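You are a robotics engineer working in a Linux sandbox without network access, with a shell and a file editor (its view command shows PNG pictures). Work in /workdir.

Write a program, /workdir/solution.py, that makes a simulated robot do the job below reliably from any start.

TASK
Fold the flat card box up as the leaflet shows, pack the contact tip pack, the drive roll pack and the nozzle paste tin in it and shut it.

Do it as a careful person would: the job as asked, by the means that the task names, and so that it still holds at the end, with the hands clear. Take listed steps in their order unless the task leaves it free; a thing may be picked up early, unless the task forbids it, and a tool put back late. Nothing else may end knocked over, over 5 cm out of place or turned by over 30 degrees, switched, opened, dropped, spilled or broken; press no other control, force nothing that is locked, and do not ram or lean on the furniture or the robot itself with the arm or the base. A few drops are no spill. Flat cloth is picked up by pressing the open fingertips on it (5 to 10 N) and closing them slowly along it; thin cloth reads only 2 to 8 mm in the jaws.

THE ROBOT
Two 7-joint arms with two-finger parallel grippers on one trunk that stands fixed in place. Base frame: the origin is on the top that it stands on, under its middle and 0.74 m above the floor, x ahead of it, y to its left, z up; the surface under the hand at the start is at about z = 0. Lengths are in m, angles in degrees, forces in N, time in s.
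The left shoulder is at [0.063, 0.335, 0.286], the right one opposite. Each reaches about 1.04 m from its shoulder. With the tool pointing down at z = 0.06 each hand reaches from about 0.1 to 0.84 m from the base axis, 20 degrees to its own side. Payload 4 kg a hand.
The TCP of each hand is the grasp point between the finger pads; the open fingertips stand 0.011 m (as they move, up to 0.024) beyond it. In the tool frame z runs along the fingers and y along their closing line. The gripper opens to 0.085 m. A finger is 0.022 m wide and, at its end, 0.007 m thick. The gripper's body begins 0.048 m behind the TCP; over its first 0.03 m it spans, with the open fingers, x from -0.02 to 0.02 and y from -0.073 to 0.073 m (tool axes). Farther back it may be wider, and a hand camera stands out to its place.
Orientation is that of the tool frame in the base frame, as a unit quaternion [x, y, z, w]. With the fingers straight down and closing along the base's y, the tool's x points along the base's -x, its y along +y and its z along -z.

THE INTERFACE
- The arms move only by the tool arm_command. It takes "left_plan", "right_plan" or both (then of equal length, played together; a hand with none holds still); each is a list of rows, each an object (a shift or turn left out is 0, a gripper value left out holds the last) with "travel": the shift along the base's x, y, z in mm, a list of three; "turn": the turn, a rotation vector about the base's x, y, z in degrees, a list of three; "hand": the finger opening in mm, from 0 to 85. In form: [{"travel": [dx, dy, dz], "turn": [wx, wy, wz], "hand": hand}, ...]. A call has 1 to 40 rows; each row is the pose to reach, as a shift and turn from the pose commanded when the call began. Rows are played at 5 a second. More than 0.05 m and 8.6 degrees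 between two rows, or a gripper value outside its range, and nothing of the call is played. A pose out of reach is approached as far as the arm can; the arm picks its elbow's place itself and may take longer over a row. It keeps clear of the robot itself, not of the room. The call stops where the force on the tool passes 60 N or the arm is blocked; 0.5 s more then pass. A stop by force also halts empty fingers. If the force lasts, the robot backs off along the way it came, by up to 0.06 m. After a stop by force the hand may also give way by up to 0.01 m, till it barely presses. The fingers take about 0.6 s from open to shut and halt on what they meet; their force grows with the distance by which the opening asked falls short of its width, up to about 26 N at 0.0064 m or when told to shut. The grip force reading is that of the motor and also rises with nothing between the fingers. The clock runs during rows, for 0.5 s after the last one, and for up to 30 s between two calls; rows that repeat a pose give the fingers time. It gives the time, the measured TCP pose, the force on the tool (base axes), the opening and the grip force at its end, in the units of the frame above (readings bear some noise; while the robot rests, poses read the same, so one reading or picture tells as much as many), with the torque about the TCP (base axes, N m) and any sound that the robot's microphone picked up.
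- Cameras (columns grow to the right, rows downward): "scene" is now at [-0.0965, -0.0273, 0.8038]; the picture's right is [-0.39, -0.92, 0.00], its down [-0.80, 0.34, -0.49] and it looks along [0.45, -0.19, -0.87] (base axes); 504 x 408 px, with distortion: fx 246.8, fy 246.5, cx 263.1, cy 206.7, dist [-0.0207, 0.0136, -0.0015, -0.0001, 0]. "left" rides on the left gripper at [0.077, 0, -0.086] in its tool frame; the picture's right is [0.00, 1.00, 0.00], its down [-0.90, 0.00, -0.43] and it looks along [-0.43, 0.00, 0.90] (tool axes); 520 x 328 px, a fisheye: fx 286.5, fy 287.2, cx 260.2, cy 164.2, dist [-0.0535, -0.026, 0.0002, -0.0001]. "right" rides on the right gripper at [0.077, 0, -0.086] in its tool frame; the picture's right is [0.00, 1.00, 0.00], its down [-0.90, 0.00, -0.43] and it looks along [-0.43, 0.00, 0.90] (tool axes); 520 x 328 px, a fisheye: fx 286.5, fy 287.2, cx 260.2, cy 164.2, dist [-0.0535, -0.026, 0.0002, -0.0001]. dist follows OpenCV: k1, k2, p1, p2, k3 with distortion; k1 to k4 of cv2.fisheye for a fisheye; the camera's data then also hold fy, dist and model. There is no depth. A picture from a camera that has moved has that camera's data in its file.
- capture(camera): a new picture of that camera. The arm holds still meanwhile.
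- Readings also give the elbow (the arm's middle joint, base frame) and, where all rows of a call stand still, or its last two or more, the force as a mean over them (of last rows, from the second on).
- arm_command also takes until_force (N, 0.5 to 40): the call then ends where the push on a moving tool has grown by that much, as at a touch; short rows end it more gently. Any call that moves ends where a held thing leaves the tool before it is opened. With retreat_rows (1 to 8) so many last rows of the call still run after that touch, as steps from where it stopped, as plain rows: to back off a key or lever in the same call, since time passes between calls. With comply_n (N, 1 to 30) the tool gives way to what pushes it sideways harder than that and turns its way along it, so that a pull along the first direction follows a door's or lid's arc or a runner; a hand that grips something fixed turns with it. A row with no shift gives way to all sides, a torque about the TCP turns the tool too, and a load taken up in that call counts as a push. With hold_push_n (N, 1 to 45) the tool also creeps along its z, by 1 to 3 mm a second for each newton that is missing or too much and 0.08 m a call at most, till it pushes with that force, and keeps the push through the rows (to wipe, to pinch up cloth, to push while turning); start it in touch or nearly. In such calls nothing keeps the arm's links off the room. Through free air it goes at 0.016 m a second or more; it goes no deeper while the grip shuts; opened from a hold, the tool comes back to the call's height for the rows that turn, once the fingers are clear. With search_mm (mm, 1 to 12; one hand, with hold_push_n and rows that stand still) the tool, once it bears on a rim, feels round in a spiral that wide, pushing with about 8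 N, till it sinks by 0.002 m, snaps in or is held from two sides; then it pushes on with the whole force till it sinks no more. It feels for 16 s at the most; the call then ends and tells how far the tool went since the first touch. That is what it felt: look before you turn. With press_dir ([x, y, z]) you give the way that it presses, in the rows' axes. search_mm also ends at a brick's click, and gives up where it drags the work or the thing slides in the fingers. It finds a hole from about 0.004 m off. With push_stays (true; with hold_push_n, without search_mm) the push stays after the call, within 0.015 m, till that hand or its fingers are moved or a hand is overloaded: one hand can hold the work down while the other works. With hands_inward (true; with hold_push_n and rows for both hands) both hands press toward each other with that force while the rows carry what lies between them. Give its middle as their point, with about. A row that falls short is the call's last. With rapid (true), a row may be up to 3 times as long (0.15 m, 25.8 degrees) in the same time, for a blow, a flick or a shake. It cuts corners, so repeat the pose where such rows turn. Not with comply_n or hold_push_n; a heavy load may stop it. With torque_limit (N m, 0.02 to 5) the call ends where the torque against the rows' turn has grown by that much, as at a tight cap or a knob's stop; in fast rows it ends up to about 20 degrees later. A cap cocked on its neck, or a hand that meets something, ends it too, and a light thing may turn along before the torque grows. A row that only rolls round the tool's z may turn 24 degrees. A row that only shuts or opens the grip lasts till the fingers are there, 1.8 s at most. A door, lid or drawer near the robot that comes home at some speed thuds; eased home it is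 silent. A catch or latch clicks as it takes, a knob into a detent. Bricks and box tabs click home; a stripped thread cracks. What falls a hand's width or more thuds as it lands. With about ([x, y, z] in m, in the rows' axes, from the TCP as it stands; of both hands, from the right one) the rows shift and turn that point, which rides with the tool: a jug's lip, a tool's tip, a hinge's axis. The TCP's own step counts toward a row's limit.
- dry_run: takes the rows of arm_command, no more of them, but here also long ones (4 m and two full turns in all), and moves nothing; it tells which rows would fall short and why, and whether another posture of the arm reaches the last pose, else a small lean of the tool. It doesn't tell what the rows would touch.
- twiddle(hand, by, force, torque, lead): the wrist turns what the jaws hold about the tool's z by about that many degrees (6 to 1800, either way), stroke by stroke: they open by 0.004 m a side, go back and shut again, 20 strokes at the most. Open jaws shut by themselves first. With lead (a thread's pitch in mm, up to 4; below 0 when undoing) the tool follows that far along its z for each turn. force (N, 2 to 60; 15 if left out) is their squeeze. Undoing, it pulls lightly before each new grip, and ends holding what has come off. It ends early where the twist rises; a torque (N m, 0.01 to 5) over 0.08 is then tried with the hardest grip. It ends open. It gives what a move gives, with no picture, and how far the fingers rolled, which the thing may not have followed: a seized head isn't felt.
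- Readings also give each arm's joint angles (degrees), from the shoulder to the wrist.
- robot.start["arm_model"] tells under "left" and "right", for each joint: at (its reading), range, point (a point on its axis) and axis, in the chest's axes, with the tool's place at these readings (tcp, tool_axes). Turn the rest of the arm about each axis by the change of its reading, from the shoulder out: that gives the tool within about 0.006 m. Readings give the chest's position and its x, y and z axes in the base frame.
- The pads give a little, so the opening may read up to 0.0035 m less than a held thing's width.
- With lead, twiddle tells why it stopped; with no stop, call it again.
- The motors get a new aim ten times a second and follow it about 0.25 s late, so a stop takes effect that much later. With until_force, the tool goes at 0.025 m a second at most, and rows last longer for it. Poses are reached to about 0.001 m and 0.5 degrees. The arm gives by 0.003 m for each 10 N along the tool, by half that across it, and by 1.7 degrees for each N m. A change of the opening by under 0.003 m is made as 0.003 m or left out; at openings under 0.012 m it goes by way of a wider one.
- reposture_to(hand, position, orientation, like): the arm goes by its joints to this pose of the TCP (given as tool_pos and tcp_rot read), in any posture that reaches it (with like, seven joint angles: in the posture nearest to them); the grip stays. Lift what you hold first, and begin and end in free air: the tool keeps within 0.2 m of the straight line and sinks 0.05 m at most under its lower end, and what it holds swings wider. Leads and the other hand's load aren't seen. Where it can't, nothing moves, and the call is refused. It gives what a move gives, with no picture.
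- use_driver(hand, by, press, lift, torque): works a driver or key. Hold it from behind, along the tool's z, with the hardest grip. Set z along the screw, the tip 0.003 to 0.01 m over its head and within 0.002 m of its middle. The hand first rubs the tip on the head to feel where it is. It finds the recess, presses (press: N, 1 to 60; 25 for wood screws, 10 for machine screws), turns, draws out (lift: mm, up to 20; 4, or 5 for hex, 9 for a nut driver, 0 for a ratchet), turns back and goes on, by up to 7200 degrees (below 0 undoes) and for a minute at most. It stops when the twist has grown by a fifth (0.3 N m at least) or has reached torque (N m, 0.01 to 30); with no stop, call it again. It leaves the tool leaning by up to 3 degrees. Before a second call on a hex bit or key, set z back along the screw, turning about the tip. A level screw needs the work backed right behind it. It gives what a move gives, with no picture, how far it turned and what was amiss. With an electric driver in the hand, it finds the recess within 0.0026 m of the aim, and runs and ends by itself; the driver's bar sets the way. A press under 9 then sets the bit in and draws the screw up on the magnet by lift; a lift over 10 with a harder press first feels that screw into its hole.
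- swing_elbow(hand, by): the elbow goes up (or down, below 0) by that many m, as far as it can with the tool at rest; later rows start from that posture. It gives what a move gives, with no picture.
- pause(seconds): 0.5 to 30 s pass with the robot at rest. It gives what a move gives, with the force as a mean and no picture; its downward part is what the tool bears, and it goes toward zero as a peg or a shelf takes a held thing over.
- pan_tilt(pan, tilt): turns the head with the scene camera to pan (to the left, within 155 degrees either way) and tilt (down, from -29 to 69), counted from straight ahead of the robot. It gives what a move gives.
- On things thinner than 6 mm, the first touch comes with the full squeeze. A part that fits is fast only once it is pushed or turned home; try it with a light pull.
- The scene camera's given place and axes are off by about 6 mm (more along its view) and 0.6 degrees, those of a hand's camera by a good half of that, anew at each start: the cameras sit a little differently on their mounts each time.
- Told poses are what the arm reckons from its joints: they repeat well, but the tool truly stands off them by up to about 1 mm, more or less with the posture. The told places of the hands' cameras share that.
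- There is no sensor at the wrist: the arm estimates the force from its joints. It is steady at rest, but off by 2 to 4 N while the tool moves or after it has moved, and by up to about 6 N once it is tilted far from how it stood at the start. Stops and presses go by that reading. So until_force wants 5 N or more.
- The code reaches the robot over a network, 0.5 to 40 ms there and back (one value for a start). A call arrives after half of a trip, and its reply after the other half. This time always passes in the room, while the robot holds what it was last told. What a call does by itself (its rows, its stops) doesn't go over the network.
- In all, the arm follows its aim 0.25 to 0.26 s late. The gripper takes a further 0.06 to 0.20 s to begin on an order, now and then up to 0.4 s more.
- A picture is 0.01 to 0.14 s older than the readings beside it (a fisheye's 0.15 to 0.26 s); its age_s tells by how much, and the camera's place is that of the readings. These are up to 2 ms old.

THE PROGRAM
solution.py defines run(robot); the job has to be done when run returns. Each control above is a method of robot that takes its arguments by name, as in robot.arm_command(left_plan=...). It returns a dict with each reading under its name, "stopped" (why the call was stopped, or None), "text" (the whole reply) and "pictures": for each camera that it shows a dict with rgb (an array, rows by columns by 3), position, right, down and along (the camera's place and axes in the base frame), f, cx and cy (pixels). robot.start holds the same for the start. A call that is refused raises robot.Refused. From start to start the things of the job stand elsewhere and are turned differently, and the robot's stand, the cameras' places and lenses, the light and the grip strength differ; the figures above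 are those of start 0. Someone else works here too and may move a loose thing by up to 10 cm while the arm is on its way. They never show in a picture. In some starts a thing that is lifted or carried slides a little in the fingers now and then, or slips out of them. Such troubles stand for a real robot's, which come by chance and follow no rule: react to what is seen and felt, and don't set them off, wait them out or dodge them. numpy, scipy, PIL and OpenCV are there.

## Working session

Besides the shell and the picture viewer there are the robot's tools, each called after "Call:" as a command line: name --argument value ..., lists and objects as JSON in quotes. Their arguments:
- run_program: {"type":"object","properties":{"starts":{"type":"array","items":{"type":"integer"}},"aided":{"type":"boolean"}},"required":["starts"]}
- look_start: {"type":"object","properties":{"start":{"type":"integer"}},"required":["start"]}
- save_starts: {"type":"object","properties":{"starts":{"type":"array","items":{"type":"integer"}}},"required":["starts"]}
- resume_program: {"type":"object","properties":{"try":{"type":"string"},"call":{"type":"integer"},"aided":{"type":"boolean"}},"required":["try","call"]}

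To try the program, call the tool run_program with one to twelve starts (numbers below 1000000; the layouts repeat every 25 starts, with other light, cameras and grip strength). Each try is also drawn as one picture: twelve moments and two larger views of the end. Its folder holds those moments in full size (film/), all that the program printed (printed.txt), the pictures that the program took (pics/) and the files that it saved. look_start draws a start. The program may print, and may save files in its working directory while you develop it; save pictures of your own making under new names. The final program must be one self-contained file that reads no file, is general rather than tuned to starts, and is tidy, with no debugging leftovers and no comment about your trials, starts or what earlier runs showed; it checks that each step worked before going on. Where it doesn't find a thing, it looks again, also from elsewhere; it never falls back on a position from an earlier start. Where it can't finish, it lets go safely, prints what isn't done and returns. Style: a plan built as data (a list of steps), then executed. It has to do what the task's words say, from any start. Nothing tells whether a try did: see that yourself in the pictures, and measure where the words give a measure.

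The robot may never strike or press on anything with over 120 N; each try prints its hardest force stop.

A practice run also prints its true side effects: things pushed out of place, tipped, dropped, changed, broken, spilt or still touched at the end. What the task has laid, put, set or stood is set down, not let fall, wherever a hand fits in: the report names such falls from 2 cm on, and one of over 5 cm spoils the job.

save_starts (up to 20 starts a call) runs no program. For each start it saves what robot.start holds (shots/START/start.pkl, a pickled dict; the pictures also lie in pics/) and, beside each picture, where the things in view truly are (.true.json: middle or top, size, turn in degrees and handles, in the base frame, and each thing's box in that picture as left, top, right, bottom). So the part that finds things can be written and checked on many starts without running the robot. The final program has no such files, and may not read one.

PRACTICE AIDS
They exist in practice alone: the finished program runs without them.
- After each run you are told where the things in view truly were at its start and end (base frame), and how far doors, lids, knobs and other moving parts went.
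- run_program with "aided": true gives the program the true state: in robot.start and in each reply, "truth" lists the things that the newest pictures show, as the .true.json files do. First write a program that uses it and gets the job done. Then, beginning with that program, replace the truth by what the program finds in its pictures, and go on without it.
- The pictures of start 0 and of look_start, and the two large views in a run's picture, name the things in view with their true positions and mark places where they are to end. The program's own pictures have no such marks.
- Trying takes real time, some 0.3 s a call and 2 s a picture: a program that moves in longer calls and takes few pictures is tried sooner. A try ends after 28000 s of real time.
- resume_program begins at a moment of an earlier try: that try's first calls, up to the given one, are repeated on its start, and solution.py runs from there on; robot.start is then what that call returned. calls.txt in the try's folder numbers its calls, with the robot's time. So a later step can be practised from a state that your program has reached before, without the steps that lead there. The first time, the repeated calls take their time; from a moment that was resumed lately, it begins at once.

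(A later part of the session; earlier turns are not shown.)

Call:
run_program --starts '[0,1,4,9,21,22,23,16]' --aided true

```text
start 0: the program ran to its end; ended at 885 s after 512 calls; force stops 0; side effects: none; picture: runs/067_start0/film.png
truly, at the start (base frame, m): flat card box middle [0.186, -0.211, 0.002], turned 45.0 degrees; contact tip pack middle [0.438, -0.366, 0.009], turned -162.0 degrees; flat card box inside top [0.184, -0.21, 0.003], turned 45.0 degrees; drive roll pack middle [0.445, -0.519, 0.009], turned 74.0 degrees; nozzle paste tin middle [0.328, -0.471, 0.01], turned 32.0 degrees; leaflet middle [0.347, -0.036, 0.133], turned -48.0 degrees; flat card box inner wall middle [0.3, -0.327, 0.002], turned to -0.0 degrees (shut 90.0, open 0.0); flat card box wall top middle [0.279, -0.306, 0.002], turned to -0.0 degrees (shut 90.0, open 0.0); flat card box left front ear middle [0.178, -0.364, 0.002], turned to -0.0 degrees (shut 90.0, open 0.0); flat card box front wall middle [0.258, -0.285, 0.002], turned to -0.0 degrees (shut 90.0, open 0.0); flat card box right front ear middle [0.338, -0.205, 0.002], turned to -0.0 degrees (shut 90.0, open 0.0); flat card box right side middle [0.266, -0.132, 0.002], turned to -0.0 degrees (shut 90.0, open 0.0)
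truly, at the end (base frame, m): flat card box middle [0.286, -0.336, 0.002], turned -149.0 degrees; flat card box wall top middle [0.248, -0.273, 0.055], turned to 81.6 degrees (shut 90.0, open 0.0); flat card box lid middle [0.289, -0.343, 0.056], turned to 91.0 degrees (shut 90.0, open 0.0); flat card box front wall middle [0.246, -0.271, 0.028], turned to 89.5 degrees (shut 90.0, open 0.0); flat card box lid flap middle [0.252, -0.28, 0.036], turned to 88.5 degrees (shut 90.0, open 0.0); flat card box back wall middle [0.325, -0.403, 0.028], turned to 87.6 degrees (shut 90.0, open 0.0); flat card box left lid wing middle [0.357, -0.298, 0.036], turned to 92.0 degrees (shut 90.0, open 0.0); flat card box left side middle [0.36, -0.292, 0.028], turned to 90.1 degrees (shut 90.0, open 0.0); flat card box right lid wing middle [0.218, -0.381, 0.036], turned to 92.9 degrees (shut 90.0, open 0.0); flat card box right side middle [0.211, -0.381, 0.028], turned to 90.1 degrees (shut 90.0, open 0.0); leaflet middle [0.347, -0.036, 0.133], turned -48.0 degrees
truly, parts that move: flat card box inner wall turns from 90 (shut) to 0 (open) degrees: -0 at the start, -0 to 108.4 on the way, 97.6 at the end; flat card box wall top turns from 90 (shut) to 0 (open) degrees: -0 at the start, -0 to 97.5 on the way, 81.6 at the end; flat card box left front ear turns from 90 (shut) to 0 (open) degrees: -0 at the start, -74.2 to 172 on the way, 89.6 at the end; flat card box front wall turns from 90 (shut) to 0 (open) degrees: -0 at the start, -0 to 90.5 on the way, 89.5 at the end; flat card box right front ear turns from 90 (shut) to 0 (open) degrees: -0 at the start, -75.9 to 172 on the way, 89.6 at the end; flat card box right side turns from 90 (shut) to 0 (open) degrees: -0 at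 the start, -0 to 160.2 on the way, 90.1 at the end; flat card box right back ear turns from 90 (shut) to 0 (open) degrees: 0 at the start, -75.8 to 172 on the way, 92.2 at the end; flat card box back wall turns from 90 (shut) to 0 (open) degrees: -0 at the start, -0.5 to 90.5 on the way, 87.6 at the end
Setback: it did not work out to fold the back wall up and lay the lid back

start 1: the program ran to its end; ended at 838 s after 472 calls; force stops 0; side effects: none; picture: runs/067_start1/film.png
truly, at the start (base frame, m): flat card box middle [0.166, 0.147, 0.002], turned 174.0 degrees; contact tip pack middle [0.255, 0.374, 0.009], turned -73.0 degrees; flat card box inside top [0.166, 0.146, 0.003], turned 174.0 degrees; drive roll pack middle [0.205, 0.482, 0.009], turned -174.0 degrees; nozzle paste tin middle [0.211, 0.615, 0.01], turned 180.0 degrees; flat card box left back ear middle [0.268, 0.034, 0.002], turned to 0.0 degrees (shut 90.0, open 0.0); flat card box left side middle [0.278, 0.136, 0.002], turned to -0.0 degrees (shut 90.0, open 0.0); flat card box left lid wing middle [0.247, -0.066, 0.002], turned to 0.0 degrees (shut 90.0, open 0.0); flat card box left front ear middle [0.288, 0.238, 0.002], turned to -0.0 degrees (shut 90.0, open 0.0); flat card box back wall middle [0.155, 0.045, 0.002], turned to -0.0 degrees (shut 90.0, open 0.0); flat card box lid middle [0.145, -0.053, 0.002], turned to 0.0 degrees (shut 90.0, open 0.0); flat card box front wall middle [0.176, 0.25, 0.002], turned to -0.0 degrees (shut 90.0, open 0.0); flat card box wall top middle [0.179, 0.28, 0.002], turned to -0.0 degrees (shut 90.0, open 0.0); flat card box inner wall middle [0.182, 0.309, 0.002], turned to -0.0 degrees (shut 90.0, open 0.0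); flat card box lid flap middle [0.136, -0.146, 0.002], turned to 0.0 degrees (shut 90.0, open 0.0); flat card box right back ear middle [0.043, 0.057, 0.002], turned to 0.0 degrees (shut 90.0, open 0.0)
truly, at the end (base frame, m): flat card box middle [0.196, 0.122, 0.002], turned -133.0 degrees; flat card box wall top middle [0.142, 0.173, 0.055], turned to 80.3 degrees (shut 90.0, open 0.0); flat card box front wall middle [0.14, 0.175, 0.028], turned to 89.5 degrees (shut 90.0, open 0.0); flat card box inner wall middle [0.145, 0.17, 0.03], turned to 98.8 degrees (shut 90.0, open 0.0); flat card box lid flap middle [0.148, 0.167, 0.033], turned to 87.6 degrees (shut 90.0, open 0.0); flat card box lid middle [0.201, 0.118, 0.055], turned to 92.1 degrees (shut 90.0, open 0.0); flat card box back wall middle [0.252, 0.069, 0.028], turned to 87.7 degrees (shut 90.0, open 0.0); flat card box left lid wing middle [0.254, 0.179, 0.035], turned to 92.4 degrees (shut 90.0, open 0.0); flat card box left side middle [0.255, 0.185, 0.028], turned to 89.7 degrees (shut 90.0, open 0.0); flat card box right side middle [0.136, 0.06, 0.028], turned to 90.2 degrees (shut 90.0, open 0.0); leaflet middle [-0.142, 0.272, 0.133], turned 90.0 degrees
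truly, parts that move: flat card box left back ear turns from 90 (shut) to 0 (open) degrees: 0 at the start, -73 to 172 on the way, 91.4 at the end; flat card box left side turns from 90 (shut) to 0 (open) degrees: -0 at the start, -0 to 159.3 on the way, 89.7 at the end; flat card box left lid wing turns from 90 (shut) to 0 (open) degrees: 0 at the start, 0 to 158 on the way, 92.4 at the end; flat card box left front ear turns from 90 (shut) to 0 (open) degrees: -0 at the start, -73 to 172 on the way, 89.6 at the end; flat card box back wall turns from 90 (shut) to 0 (open) degrees: -0 at the start, -0.2 to 90.5 on the way, 87.7 at the end; flat card box lid turns from 90 (shut) to 0 (open) degrees: 0 at the start, -0.2 to 92.1 on the way, 92.1 at the end; flat card box front wall turns from 90 (shut) to 0 (open) degrees: -0 at the start, -0.1 to 90.4 on the way, 89.5 at the end; flat card box wall top turns from 90 (shut) to 0 (open) degrees: -0 at the start, -0.1 to 97.5 on the way, 80.3 at the end

start 4: the program ran to its end; ended at 726 s after 407 calls; force stops 0; side effects: none; picture: runs/067_start4/film.png
truly, at the start (base frame, m): flat card box middle [0.312, -0.304, 0.002], turned 65.0 degrees; contact tip pack middle [0.554, -0.432, 0.009], turned -88.0 degrees; flat card box inside top [0.31, -0.303, 0.003], turned 65.0 degrees; drive roll pack middle [0.451, -0.591, 0.009], turned 137.0 degrees; nozzle paste tin middle [0.393, -0.641, 0.01], turned 107.0 degrees; leaflet middle [0.486, -0.093, 0.133], turned -48.0 degrees; flat card box left front ear middle [0.357, -0.449, 0.002], turned to -0.0 degrees (shut 90.0, open 0.0); flat card box left side middle [0.264, -0.406, 0.002], turned to -0.0 degrees (shut 90.0, open 0.0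); flat card box wall top middle [0.432, -0.359, 0.002], turned to -0.0 degrees (shut 90.0, open 0.0); flat card box inner wall middle [0.459, -0.372, 0.002], turned to -0.0 degrees (shut 90.0, open 0.0); flat card box front wall middle [0.405, -0.347, 0.002], turned to -0.0 degrees (shut 90.0, open 0.0); flat card box left back ear middle [0.171, -0.363, 0.002], turned to 0.0 degrees (shut 90.0, open 0.0); flat card box right side middle [0.359, -0.201, 0.002], turned to -0.0 degrees (shut 90.0, open 0.0); flat card box right front ear middle [0.452, -0.244, 0.002], turned to -0.0 degrees (shut 90.0, open 0.0); flat card box right back ear middle [0.266, -0.158, 0.002], turned to 0.0 degrees (shut 90.0, open 0.0); flat card box back wall middle [0.218, -0.26, 0.002], turned to -0.0 degrees (shut 90.0, open 0.0)
truly, at the end (base frame, m): flat card box middle [0.338, -0.303, 0.002], turned 154.0 degrees; flat card box wall top middle [0.371, -0.237, 0.055], turned to 80.4 degrees (shut 90.0, open 0.0); flat card box front wall middle [0.372, -0.234, 0.028], turned to 89.5 degrees (shut 90.0, open 0.0); flat card box lid middle [0.335, -0.309, 0.055], turned to 92.3 degrees (shut 90.0, open 0.0); flat card box inner wall middle [0.369, -0.24, 0.03], turned to 98.7 degrees (shut 90.0, open 0.0); flat card box lid flap middle [0.367, -0.244, 0.032], turned to 87.5 degrees (shut 90.0, open 0.0); flat card box back wall middle [0.304, -0.373, 0.028], turned to 87.7 degrees (shut 90.0, open 0.0); flat card box left lid wing middle [0.41, -0.342, 0.034], turned to 92.2 degrees (shut 90.0, open 0.0); leaflet middle [0.486, -0.093, 0.133], turned -48.0 degrees; flat card box left side middle [0.416, -0.341, 0.028], turned to 90.1 degrees (shut 90.0, open 0.0); flat card box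 right side middle [0.261, -0.265, 0.028], turned to 90.3 degrees (shut 90.0, open 0.0)
truly, parts that move: flat card box left front ear turns from 90 (shut) to 0 (open) degrees: -0 at the start, -73.4 to 172.1 on the way, 89.6 at the end; flat card box left side turns from 90 (shut) to 0 (open) degrees: -0 at the start, -0 to 159.4 on the way, 90.1 at the end; flat card box wall top turns from 90 (shut) to 0 (open) degrees: -0 at the start, -0 to 97.3 on the way, 80.4 at the end; flat card box inner wall turns from 90 (shut) to 0 (open) degrees: -0 at the start, -0 to 110.8 on the way, 98.7 at the end; flat card box front wall turns from 90 (shut) to 0 (open) degrees: -0 at the start, -0 to 90.5 on the way, 89.5 at the end; flat card box left back ear turns from 90 (shut) to 0 (open) degrees: 0 at the start, -73.4 to 172.1 on the way, 93 at the end; flat card box right side turns from 90 (shut) to 0 (open) degrees: -0 at the start, -0 to 160.1 on the way, 90.3 at the end; flat card box right front ear turns from 90 (shut) to 0 (open) degrees: -0 at the start, -75.5 to 172.1 on the way, 89.6 at the end
Setback: it did not work out to fold the back wall up and lay the lid back

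start 9: the program ran to its end; ended at 487 s after 273 calls; force stops 0; side effects: none; picture: runs/067_start9/film.png
truly, at the start (base frame, m): flat card box middle [0.184, -0.057, 0.002], turned -174.0 degrees; contact tip pack middle [0.215, 0.224, 0.009], turned -176.0 degrees; flat card box inside top [0.184, -0.059, 0.003], turned -174.0 degrees; drive roll pack middle [0.036, 0.155, 0.009], turned 165.0 degrees; nozzle paste tin middle [0.269, 0.147, 0.01], turned -27.0 degrees; flat card box left side middle [0.297, -0.045, 0.002], turned to -0.0 degrees (shut 90.0, open 0.0); flat card box left front ear middle [0.285, 0.057, 0.002], turned to -0.0 degrees (shut 90.0, open 0.0); flat card box left back ear middle [0.308, -0.147, 0.002], turned to 0.0 degrees (shut 90.0, open 0.0); flat card box front wall middle [0.173, 0.045, 0.002], turned to -0.0 degrees (shut 90.0, open 0.0); flat card box wall top middle [0.17, 0.075, 0.002], turned to -0.0 degrees (shut 90.0, open 0.0); flat card box inner wall middle [0.167, 0.104, 0.002], turned to -0.0 degrees (shut 90.0, open 0.0); flat card box back wall middle [0.195, -0.16, 0.002], turned to -0.0 degrees (shut 90.0, open 0.0); flat card box left lid wing middle [0.308, -0.249, 0.002], turned to 0.0 degrees (shut 90.0, open 0.0); flat card box lid middle [0.206, -0.257, 0.002], turned to 0.0 degrees (shut 90.0, open 0.0); flat card box right side middle [0.072, -0.07, 0.002], turned to -0.0 degrees (shut 90.0, open 0.0); flat card box right front ear middle [0.061, 0.032, 0.002], turned to -0.0 degrees (shut 90.0, open 0.0)
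truly, at the end (base frame, m): flat card box middle [0.232, -0.33, 0.002], turned 5.0 degrees; contact tip pack middle [0.215, 0.224, 0.009], turned -176.0 degrees; flat card box inside top [0.232, -0.328, 0.003], turned 5.0 degrees; drive roll pack middle [0.036, 0.155, 0.009], turned 165.0 degrees; nozzle paste tin middle [0.269, 0.147, 0.01], turned -27.0 degrees; flat card box wall top middle [0.238, -0.403, 0.055], turned to 81.5 degrees (shut 90.0, open 0.0); flat card box inner wall middle [0.238, -0.399, 0.029], turned to 97.6 degrees (shut 90.0, open 0.0); flat card box front wall middle [0.239, -0.406, 0.028], turned to 89.5 degrees (shut 90.0, open 0.0); flat card box right front ear middle [0.295, -0.398, 0.028], turned to 89.6 degrees (shut 90.0, open 0.0); flat card box left back ear middle [0.168, -0.263, 0.028], turned to 92.2 degrees (shut 90.0, open 0.0); flat card box right back ear middle [0.282, -0.253, 0.028], turned to 91.7 degrees (shut 90.0, open 0.0); flat card box left front ear middle [0.182, -0.408, 0.028], turned to 89.6 degrees (shut 90.0, open 0.0); flat card box left side middle [0.146, -0.338, 0.028], turned to 90.2 degrees (shut 90.0, open 0.0); flat card box back wall middle [0.222, -0.227, 0.002], turned to 0.1 degrees (shut 90.0, open 0.0); flat card box right side middle [0.318, -0.322, 0.028], turned to 90.2 degrees (shut 90.0, open 0.0); flat card box lid middle [0.213, -0.129, 0.002], turned to -0.1 degrees (shut 90.0, open 0.0)
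truly, parts that move: flat card box left side turns from 90 (shut) to 0 (open) degrees: -0 at the start, -0 to 159.2 on the way, 90.2 at the end; flat card box left front ear turns from 90 (shut) to 0 (open) degrees: -0 at the start, -72.6 to 172 on the way, 89.6 at the end; flat card box left back ear turns from 90 (shut) to 0 (open) degrees: 0 at the start, -72.5 to 172 on the way, 92.2 at the end; flat card box front wall turns from 90 (shut) to 0 (open) degrees: -0 at the start, -0 to 90.5 on the way, 89.5 at the end; flat card box wall top turns from 90 (shut) to 0 (open) degrees: -0 at the start, -0.1 to 93.9 on the way, 81.5 at the end; flat card box inner wall turns from 90 (shut) to 0 (open) degrees: -0 at the start, -0 to 109.6 on the way, 97.6 at the end; flat card box back wall turns from 90 (shut) to 0 (open) degrees: -0 at the start, -0.1 to 0.3 on the way, 0.1 at the end; flat card box left lid wing turns from 90 (shut) to 0 (open) degrees: 0 at the start, 0 to 0.1 on the way, 0.1 at the end
Setback: the robot refused: it found no way there; nothing moved
Setback: the robot refused: it found no way there; nothing moved
Setback: the robot refused: it found no way there; nothing moved
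Not done: fold the back wall up and lay the lid back

start 21: the program crashed; ended at 415 s after 232 calls; force stops 0; side effects: spares box flap is still touched; picture: runs/067_start21/film.png
truly, at the start (base frame, m): flat card box middle [0.286, -0.297, 0.002], turned 32.0 degrees; contact tip pack middle [0.618, -0.59, 0.009], turned 107.0 degrees; flat card box inside top [0.285, -0.296, 0.003], turned 32.0 degrees; drive roll pack middle [0.428, -0.588, 0.009], turned 65.0 degrees; nozzle paste tin middle [0.453, -0.678, 0.01], turned -154.0 degrees; leaflet middle [0.461, -0.061, 0.133], turned -56.0 degrees; flat card box right lid wing middle [0.262, -0.07, 0.002], turned to 0.0 degrees (shut 90.0, open 0.0); flat card box right back ear middle [0.326, -0.15, 0.002], turned to 0.0 degrees (shut 90.0, open 0.0); flat card box right side middle [0.381, -0.236, 0.002], turned to -0.0 degrees (shut 90.0, open 0.0); flat card box lid middle [0.177, -0.127, 0.002], turned to 0.0 degrees (shut 90.0, open 0.0); flat card box back wall middle [0.23, -0.21, 0.002], turned to -0.0 degrees (shut 90.0, open 0.0); flat card box inner wall middle [0.373, -0.434, 0.002], turned to -0.0 degrees (shut 90.0, open 0.0); flat card box lid flap middle [0.127, -0.049, 0.002], turned to 0.0 degrees (shut 90.0, open 0.0); flat card box wall top middle [0.357, -0.409, 0.002], turned to -0.0 degrees (shut 90.0, open 0.0); flat card box left front ear middle [0.245, -0.444, 0.002], turned to -0.0 degrees (shut 90.0, open 0.0); flat card box front wall middle [0.341, -0.384, 0.002], turned to -0.0 degrees (shut 90.0, open 0.0)
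truly, at the end (base frame, m): flat card box middle [0.38, -0.411, 0.002], turned 33.0 degrees; flat card box inside top [0.379, -0.409, 0.004], turned 33.0 degrees; drive roll pack middle [0.428, -0.588, 0.009], turned 65.0 degrees; flat card box lid flap middle [0.322, -0.321, 0.214], turned to 1.1 degrees (shut 90.0, open 0.0); flat card box back wall middle [0.331, -0.335, 0.026], turned to 58.8 degrees (shut 90.0, open 0.0); flat card box right back ear middle [0.388, -0.319, 0.029], turned to 91.8 degrees (shut 90.0, open 0.0); flat card box left back ear middle [0.293, -0.381, 0.029], turned to 91.7 degrees (shut 90.0, open 0.0); flat card box lid middle [0.322, -0.322, 0.12], turned to 29.3 degrees (shut 90.0, open 0.0); flat card box right side middle [0.452, -0.364, 0.029], turned to 90.4 degrees (shut 90.0, open 0.0); flat card box left side middle [0.307, -0.458, 0.029], turned to 90.3 degrees (shut 90.0, open 0.0); flat card box inner wall middle [0.418, -0.469, 0.03], turned to 99.1 degrees (shut 90.0, open 0.0); flat card box wall top middle [0.42, -0.473, 0.055], turned to 80.0 degrees (shut 90.0, open 0.0); flat card box left lid wing middle [0.237, -0.378, 0.124], turned to 0.1 degrees (shut 90.0, open 0.0); flat card box right lid wing middle [0.408, -0.267, 0.123], turned to 0.1 degrees (shut 90.0, open 0.0); flat card box right front ear middle [0.468, -0.441, 0.028], turned to 89.6 degrees (shut 90.0, open 0.0); leaflet middle [0.461, -0.061, 0.133], turned -56.0 degrees
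truly, parts that move: flat card box right lid wing turns from 90 (shut) to 0 (open) degrees: 0 at the start, 0 to 0.1 on the way, 0.1 at the end; flat card box right back ear turns from 90 (shut) to 0 (open) degrees: 0 at the start, -75.5 to 172 on the way, 91.8 at the end; flat card box right side turns from 90 (shut) to 0 (open) degrees: -0 at the start, -0 to 160.1 on the way, 90.4 at the end; flat card box lid turns from 90 (shut) to 0 (open) degrees: 0 at the start, -0.2 to 54.5 on the way, 29.3 at the end; flat card box back wall turns from 90 (shut) to 0 (open) degrees: -0 at the start, -0.1 to 90.5 on the way, 58.8 at the end; flat card box inner wall turns from 90 (shut) to 0 (open) degrees: -0 at the start, -0 to 111.2 on the way, 99.1 at the end; flat card box lid flap turns from 90 (shut) to 0 (open) degrees: 0 at the start, -18.4 to 14.2 on the way, 1.1 at the end; flat card box wall top turns from 90 (shut) to 0 (open) degrees: -0 at the start, -0 to 90.4 on the way, 80 at the end
d'] or 'out of reach'}")
<run_path>.Trouble: the arm stopped: out of reach

During handling of the above exception, another exception occurred:

Traceback (most recent call last):
  File "solution.py", line 1787, in execute
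    step.perform(cell, choice)
    ~~~~~~~~~~~~^^^^^^^^^^^^^^
  File "solution.py", line 1517, in perform
    cell.let_go()
    ~~~~~~~~~~~^^
  File "solution.py", line 1488, in let_go
    self.lift(hand)
    ~~~~~~~~~^^^^^^
  File "solution.py", line 1377, in lift
    self.rig.move(hand, here, shifted(here, 5 * Z), shifted(here, (80 - here[2, 3]) * Z), step=15)
    ~~~~~~~~~~~~~^^^^^^^^^^^^^^^^^^^^^^^^^^^^^^^^^^^^^^^^^^^^^^^^^^^^^^^^^^^^^^^^^^^^^^^^^^^^^^^^^
  File "solution.py", line 778, in move
    self.play({hand: waypoints}, **options)
    ~~~~~~~~~^^^^^^^^^^^^^^^^^^^^^^^^^^^^^^
  File "solution.py", line 769, in play
    self.take(reply, plans, "until_force" in options or (let_go and not carrying))
    ~~~~~~~~~^^^^^^^^^^^^^^^^^^^^^^^^^^^^^^^^^^^^^^^^^^^^^^^^^^^^^^^^^^^^^^^^^^^^^
  File "solution.py", line 738, in take
    raise Trouble(f"the arm stopped: {reply['stopped'] or 'out of reach'}")
<run_path>.Trouble: the arm stopped: out of reach

During handling of the above exception, another exception occurred:

Traceback (most recent call last):
  File "solution.py", line 1811, in run
    execute(cell, plan)
    ~~~~~~~^^^^^^^^^^^^
  File "solution.py", line 1792, in execute
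    cell.let_go()
    ~~~~~~~~~~~^^
  File "solution.py", line 1488, in let_go
    self.lift(hand)
    ~~~~~~~~~^^^^^^
  File "solution.py", line 1377, in lift
    self.rig.move(hand, here, shifted(here, 5 * Z), shifted(here, (80 - here[2, 3]) * Z), step=15)
    ~~~~~~~~~~~~~^^^^^^^^^^^^^^^^^^^^^^^^^^^^^^^^^^^^^^^^^^^^^^^^^^^^^^^^^^^^^^^^^^^^^^^^^^^^^^^^^
  File "solution.py", line 778, in move
    self.play({hand: waypoints}, **options)
    ~~~~~~~~~^^^^^^^^^^^^^^^^^^^^^^^^^^^^^^
  File "solution.py", line 769, in play
    self.take(reply, plans, "until_force" in options or (let_go and not carrying))
    ~~~~~~~~~^^^^^^^^^^^^^^^^^^^^^^^^^^^^^^^^^^^^^^^^^^^^^^^^^^^^^^^^^^^^^^^^^^^^^
  File "solution.py", line 738, in take
    raise Trouble(f"the arm stopped: {reply['stopped'] or 'out of reach'}")
<run_path>.Trouble: the arm stopped: out of reach

start 22: the program ran to its end; ended at 824 s after 464 calls; force stops 0; side effects: none; picture: runs/067_start22/film.png
truly, at the start (base frame, m): flat card box middle [0.285, -0.459, 0.002], turned 31.0 degrees; contact tip pack middle [0.592, -0.578, 0.009], turned -149.0 degrees; flat card box inside top [0.284, -0.458, 0.003], turned 31.0 degrees; drive roll pack middle [0.48, -0.703, 0.009], turned 59.0 degrees; nozzle paste tin middle [0.465, -0.544, 0.01], turned -100.0 degrees; leaflet middle [0.517, -0.232, 0.133], turned -56.0 degrees; flat card box right front ear middle [0.434, -0.488, 0.002], turned to -0.0 degrees (shut 90.0, open 0.0); flat card box right side middle [0.381, -0.4, 0.002], turned to -0.0 degrees (shut 90.0, open 0.0); flat card box front wall middle [0.338, -0.547, 0.002], turned to -0.0 degrees (shut 90.0, open 0.0); flat card box wall top middle [0.354, -0.573, 0.002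], turned to -0.0 degrees (shut 90.0, open 0.0); flat card box inner wall middle [0.369, -0.598, 0.002], turned to -0.0 degrees (shut 90.0, open 0.0); flat card box right lid wing middle [0.265, -0.231, 0.002], turned to 0.0 degrees (shut 90.0, open 0.0); flat card box right back ear middle [0.328, -0.313, 0.002], turned to 0.0 degrees (shut 90.0, open 0.0); flat card box left front ear middle [0.241, -0.606, 0.002], turned to -0.0 degrees (shut 90.0, open 0.0); flat card box back wall middle [0.231, -0.371, 0.002], turned to -0.0 degrees (shut 90.0, open 0.0); flat card box left side middle [0.188, -0.518, 0.002], turned to -0.0 degrees (shut 90.0, open 0.0)
truly, at the end (base frame, m): flat card box middle [0.32, -0.354, 0.002], turned 40.0 degrees; flat card box inside top [0.319, -0.353, 0.003], turned 40.0 degrees; flat card box wall top middle [0.367, -0.411, 0.055], turned to 81.2 degrees (shut 90.0, open 0.0); flat card box front wall middle [0.369, -0.414, 0.028], turned to 89.5 degrees (shut 90.0, open 0.0); flat card box inner wall middle [0.364, -0.408, 0.029], turned to 97.9 degrees (shut 90.0, open 0.0); flat card box lid flap middle [0.361, -0.405, 0.028], turned to 85.8 degrees (shut 90.0, open 0.0); flat card box lid middle [0.315, -0.349, 0.052], turned to 94.0 degrees (shut 90.0, open 0.0); flat card box back wall middle [0.27, -0.295, 0.028], turned to 87.8 degrees (shut 90.0, open 0.0); flat card box right lid wing middle [0.38, -0.299, 0.032], turned to 92.3 degrees (shut 90.0, open 0.0); flat card box right side middle [0.387, -0.299, 0.028], turned to 89.7 degrees (shut 90.0, open 0.0); flat card box left side middle [0.253, -0.41, 0.028], turned to 90.1 degrees (shut 90.0, open 0.0); leaflet middle [0.517, -0.232, 0.133], turned -56.0 degrees
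truly, parts that move: flat card box right front ear turns from 90 (shut) to 0 (open) degrees: -0 at the start, -76.7 to 172 on the way, 89.6 at the end; flat card box right side turns from 90 (shut) to 0 (open) degrees: -0 at the start, -0 to 160.4 on the way, 89.7 at the end; flat card box front wall turns from 90 (shut) to 0 (open) degrees: -0 at the start, -0 to 90.1 on the way, 89.5 at the end; flat card box wall top turns from 90 (shut) to 0 (open) degrees: -0 at the start, -0 to 95.5 on the way, 81.2 at the end; flat card box inner wall turns from 90 (shut) to 0 (open) degrees: -0 at the start, -0 to 110.2 on the way, 97.9 at the end; flat card box right lid wing turns from 90 (shut) to 0 (open) degrees: 0 at the start, 0 to 157.9 on the way, 92.3 at the end; flat card box right back ear turns from 90 (shut) to 0 (open) degrees: 0 at the start, -76.6 to 172 on the way, 90.5 at the end; flat card box left front ear turns from 90 (shut) to 0 (open) degrees: -0 at the start, -75.6 to 172 on the way, 89.6 at the end
Setback: the arm stopped: stopped in row 3 (right hand): the held thing left the tool; the commanded pose is now the measured one

start 23: the program ran to its end; ended at 853 s after 458 calls; force stops 0; side effects: none; picture: runs/067_start23/film.png
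truly, at the start (base frame, m): flat card box middle [0.285, -0.389, 0.002], turned 67.0 degrees; contact tip pack middle [0.421, -0.58, 0.009], turned 138.0 degrees; flat card box inside top [0.283, -0.389, 0.003], turned 67.0 degrees; drive roll pack middle [0.578, -0.458, 0.009], turned 43.0 degrees; nozzle paste tin middle [0.558, -0.653, 0.01], turned 24.0 degrees; leaflet middle [0.43, -0.158, 0.133], turned -42.0 degrees; flat card box wall top middle [0.408, -0.441, 0.002], turned to -0.0 degrees (shut 90.0, open 0.0); flat card box inner wall middle [0.435, -0.452, 0.002], turned to -0.0 degrees (shut 90.0, open 0.0); flat card box front wall middle [0.38, -0.429, 0.002], turned to -0.0 degrees (shut 90.0, open 0.0); flat card box left front ear middle [0.336, -0.533, 0.002], turned to -0.0 degrees (shut 90.0, open 0.0); flat card box right back ear middle [0.234, -0.246, 0.002], turned to 0.0 degrees (shut 90.0, open 0.0); flat card box right side middle [0.328, -0.285, 0.002], turned to -0.0 degrees (shut 90.0, open 0.0); flat card box left side middle [0.242, -0.494, 0.002], turned to -0.0 degrees (shut 90.0, open 0.0); flat card box right front ear middle [0.423, -0.324, 0.002], turned to -0.0 degrees (shut 90.0, open 0.0); flat card box right lid wing middle [0.135, -0.216, 0.002], turned to 0.0 degrees (shut 90.0, open 0.0); flat card box back wall middle [0.19, -0.35, 0.002], turned to -0.0 degrees (shut 90.0, open 0.0)
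truly, at the end (base frame, m): flat card box middle [0.278, -0.345, 0.002], turned -140.0 degrees; flat card box wall top middle [0.231, -0.288, 0.055], turned to 80.2 degrees (shut 90.0, open 0.0); flat card box front wall middle [0.229, -0.286, 0.028], turned to 89.6 degrees (shut 90.0, open 0.0); flat card box lid flap middle [0.236, -0.295, 0.034], turned to 88.0 degrees (shut 90.0, open 0.0); flat card box lid middle [0.282, -0.35, 0.055], turned to 91.7 degrees (shut 90.0, open 0.0); flat card box back wall middle [0.328, -0.405, 0.028], turned to 87.6 degrees (shut 90.0, open 0.0); flat card box right lid wing middle [0.218, -0.399, 0.035], turned to 92.9 degrees (shut 90.0, open 0.0); flat card box left lid wing middle [0.343, -0.296, 0.035], turned to 92.4 degrees (shut 90.0, open 0.0); flat card box right side middle [0.211, -0.4, 0.028], turned to 89.8 degrees (shut 90.0, open 0.0); flat card box left side middle [0.344, -0.29, 0.028], turned to 90.2 degrees (shut 90.0, open 0.0); leaflet middle [0.43, -0.158, 0.133], turned -42.0 degrees
truly, parts that move: flat card box wall top turns from 90 (shut) to 0 (open) degrees: -0 at the start, -0 to 97.3 on the way, 80.2 at the end; flat card box inner wall turns from 90 (shut) to 0 (open) degrees: -0 at the start, -0 to 113.8 on the way, 98.9 at the end; flat card box front wall turns from 90 (shut) to 0 (open) degrees: -0 at the start, -0 to 90.4 on the way, 89.6 at the end; flat card box left front ear turns from 90 (shut) to 0 (open) degrees: -0 at the start, -73.3 to 172 on the way, 89.6 at the end; flat card box right back ear turns from 90 (shut) to 0 (open) degrees: 0 at the start, -68.9 to 172 on the way, 91.8 at the end; flat card box right side turns from 90 (shut) to 0 (open) degrees: -0 at the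 start, -0 to 158.1 on the way, 89.8 at the end; flat card box left side turns from 90 (shut) to 0 (open) degrees: -0 at the start, -0 to 159.4 on the way, 90.2 at the end; flat card box right front ear turns from 90 (shut) to 0 (open) degrees: -0 at the start, -68.9 to 172 on the way, 89.6 at the end
Setback: it did not work out to fold the back wall up and lay the lid back

start 16: the program crashed; ended at 457 s after 238 calls; force stops 0; side effects: spares box flap is still touched; picture: runs/067_start16/film.png
truly, at the start (base frame, m): flat card box middle [0.12, -0.17, 0.002], turned -163.0 degrees; contact tip pack middle [0.213, 0.136, 0.009], turned -141.0 degrees; flat card box inside top [0.121, -0.172, 0.003], turned -163.0 degrees; drive roll pack middle [0.135, 0.139, 0.009], turned -85.0 degrees; nozzle paste tin middle [0.174, 0.324, 0.01], turned -31.0 degrees; flat card box left back ear middle [0.258, -0.236, 0.002], turned to 0.0 degrees (shut 90.0, open 0.0); flat card box left side middle [0.229, -0.138, 0.002], turned to -0.0 degrees (shut 90.0, open 0.0); flat card box left lid wing middle [0.277, -0.337, 0.002], turned to 0.0 degrees (shut 90.0, open 0.0); flat card box left front ear middle [0.199, -0.04, 0.002], turned to -0.0 degrees (shut 90.0, open 0.0); flat card box back wall middle [0.15, -0.269, 0.002], turned to -0.0 degrees (shut 90.0, open 0.0)
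truly, at the end (base frame, m): flat card box middle [0.228, 0.024, 0.003], turned -180.0 degrees; contact tip pack middle [0.214, 0.142, 0.009], turned -143.0 degrees; flat card box inside top [0.228, 0.022, 0.005], turned -180.0 degrees; drive roll pack middle [0.135, 0.14, 0.009], turned -85.0 degrees; nozzle paste tin middle [0.174, 0.324, 0.01], turned -31.0 degrees; flat card box lid flap middle [0.228, -0.067, 0.218], turned to -2.9 degrees (shut 90.0, open 0.0); flat card box lid middle [0.228, -0.07, 0.125], turned to 26.8 degrees (shut 90.0, open 0.0); flat card box back wall middle [0.228, -0.063, 0.029], turned to 65.0 degrees (shut 90.0, open 0.0); flat card box left back ear middle [0.285, -0.048, 0.031], turned to 91.8 degrees (shut 90.0, open 0.0); flat card box right back ear middle [0.171, -0.048, 0.031], turned to 91.3 degrees (shut 90.0, open 0.0); flat card box wall top middle [0.228, 0.099, 0.055], turned to 80.7 degrees (shut 90.0, open 0.0); flat card box left side middle [0.314, 0.025, 0.03], turned to 90.3 degrees (shut 90.0, open 0.0); flat card box right side middle [0.142, 0.024, 0.03], turned to 90.3 degrees (shut 90.0, open 0.0); flat card box inner wall middle [0.228, 0.094, 0.03], turned to 98.4 degrees (shut 90.0, open 0.0); flat card box front wall middle [0.228, 0.101, 0.028], turned to 89.5 degrees (shut 90.0, open 0.0); flat card box left lid wing middle [0.33, -0.07, 0.128], turned to 0.0 degrees (shut 90.0, open 0.0)
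truly, parts that move: flat card box left back ear turns from 90 (shut) to 0 (open) degrees: 0 at the start, -70.1 to 172.1 on the way, 91.8 at the end; flat card box left side turns from 90 (shut) to 0 (open) degrees: -0 at the start, -0 to 158.4 on the way, 90.3 at the end; flat card box left lid wing turns from 90 (shut) to 0 (open) degrees: 0 at the start, 0 to 0 on the way, 0 at the end; flat card box left front ear turns from 90 (shut) to 0 (open) degrees: -0 at the start, -70.2 to 172.1 on the way, 89.6 at the end; flat card box back wall turns from 90 (shut) to 0 (open) degrees: -0 at the start, -0.5 to 90.1 on the way, 65 at the end; flat card box lid flap turns from 90 (shut) to 0 (open) degrees: 0 at the start, -13.9 to 14.2 on the way, -2.9 at the end; flat card box lid turns from 90 (shut) to 0 (open) degrees: 0 at the start, -0.3 to 54 on the way, 26.8 at the end; flat card box right lid wing turns from 90 (shut) to 0 (open) degrees: 0 at the start, 0 to 0.2 on the way, 0.2 at the end
d'] or 'out of reach'}")
<run_path>.Trouble: the arm stopped: out of reach

During handling of the above exception, another exception occurred:

Traceback (most recent call last):
  File "solution.py", line 1787, in execute
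    step.perform(cell, choice)
    ~~~~~~~~~~~~^^^^^^^^^^^^^^
  File "solution.py", line 1517, in perform
    cell.let_go()
    ~~~~~~~~~~~^^
  File "solution.py", line 1488, in let_go
    self.lift(hand)
    ~~~~~~~~~^^^^^^
  File "solution.py", line 1377, in lift
    self.rig.move(hand, here, shifted(here, 5 * Z), shifted(here, (80 - here[2, 3]) * Z), step=15)
    ~~~~~~~~~~~~~^^^^^^^^^^^^^^^^^^^^^^^^^^^^^^^^^^^^^^^^^^^^^^^^^^^^^^^^^^^^^^^^^^^^^^^^^^^^^^^^^
  File "solution.py", line 778, in move
    self.play({hand: waypoints}, **options)
    ~~~~~~~~~^^^^^^^^^^^^^^^^^^^^^^^^^^^^^^
  File "solution.py", line 769, in play
    self.take(reply, plans, "until_force" in options or (let_go and not carrying))
    ~~~~~~~~~^^^^^^^^^^^^^^^^^^^^^^^^^^^^^^^^^^^^^^^^^^^^^^^^^^^^^^^^^^^^^^^^^^^^^
  File "solution.py", line 738, in take
    raise Trouble(f"the arm stopped: {reply['stopped'] or 'out of reach'}")
<run_path>.Trouble: the arm stopped: out of reach

During handling of the above exception, another exception occurred:

Traceback (most recent call last):
  File "solution.py", line 1811, in run
    execute(cell, plan)
    ~~~~~~~^^^^^^^^^^^^
  File "solution.py", line 1792, in execute
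    cell.let_go()
    ~~~~~~~~~~~^^
  File "solution.py", line 1488, in let_go
    self.lift(hand)
    ~~~~~~~~~^^^^^^
  File "solution.py", line 1377, in lift
    self.rig.move(hand, here, shifted(here, 5 * Z), shifted(here, (80 - here[2, 3]) * Z), step=15)
    ~~~~~~~~~~~~~^^^^^^^^^^^^^^^^^^^^^^^^^^^^^^^^^^^^^^^^^^^^^^^^^^^^^^^^^^^^^^^^^^^^^^^^^^^^^^^^^
  File "solution.py", line 778, in move
    self.play({hand: waypoints}, **options)
    ~~~~~~~~~^^^^^^^^^^^^^^^^^^^^^^^^^^^^^^
  File "solution.py", line 769, in play
    self.take(reply, plans, "until_force" in options or (let_go and not carrying))
    ~~~~~~~~~^^^^^^^^^^^^^^^^^^^^^^^^^^^^^^^^^^^^^^^^^^^^^^^^^^^^^^^^^^^^^^^^^^^^^
  File "solution.py", line 738, in take
    raise Trouble(f"the arm stopped: {reply['stopped'] or 'out of reach'}")
<run_path>.Trouble: the arm stopped: out of reach
```

```bash
cd /workdir && ls && ls runs | tail -12 && wc -l src/*.py dev/*.py
```

```text
dev
log.txt
pics
runs
shots
solution.py
src
src_v1
start0
063_start4
064_start12
065_start12
066_start12
067_start0
067_start1
067_start16
067_start21
067_start22
067_start23
067_start4
067_start9
   134 src/a_geometry.py
   103 src/b_arm.py
   140 src/c_world.py
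   317 src/d_plan.py
   142 src/e_rig.py
   205 src/f1_view.py
   320 src/g_ops.py
   127 src/h_cell.py
   326 src/i_steps.py
    61 dev/aided.py
   117 dev/base.py
   117 dev/base_old.py
    27 dev/cam.py
     7 dev/cl.py
    27 dev/close1.py
    19 dev/colors.py
    60 dev/debug.py
    14 dev/e.py
    18 dev/fitk.py
    13 dev/full.py
     2 dev/g.py
    29 dev/kin.py
    12 dev/kin0.py
    67 dev/lib0.py
    43 dev/load.py
    53 dev/mock.py
    15 dev/mosaic.py
    10 dev/near.py
    36 dev/ops.py
   113 dev/proto.py
     8 dev/sheet.py
     2 dev/sub.py
    14 dev/t_go.py
    13 dev/t_mask.py
    11 dev/t_path.py
    17 dev/t_survey.py
  2739 total
```

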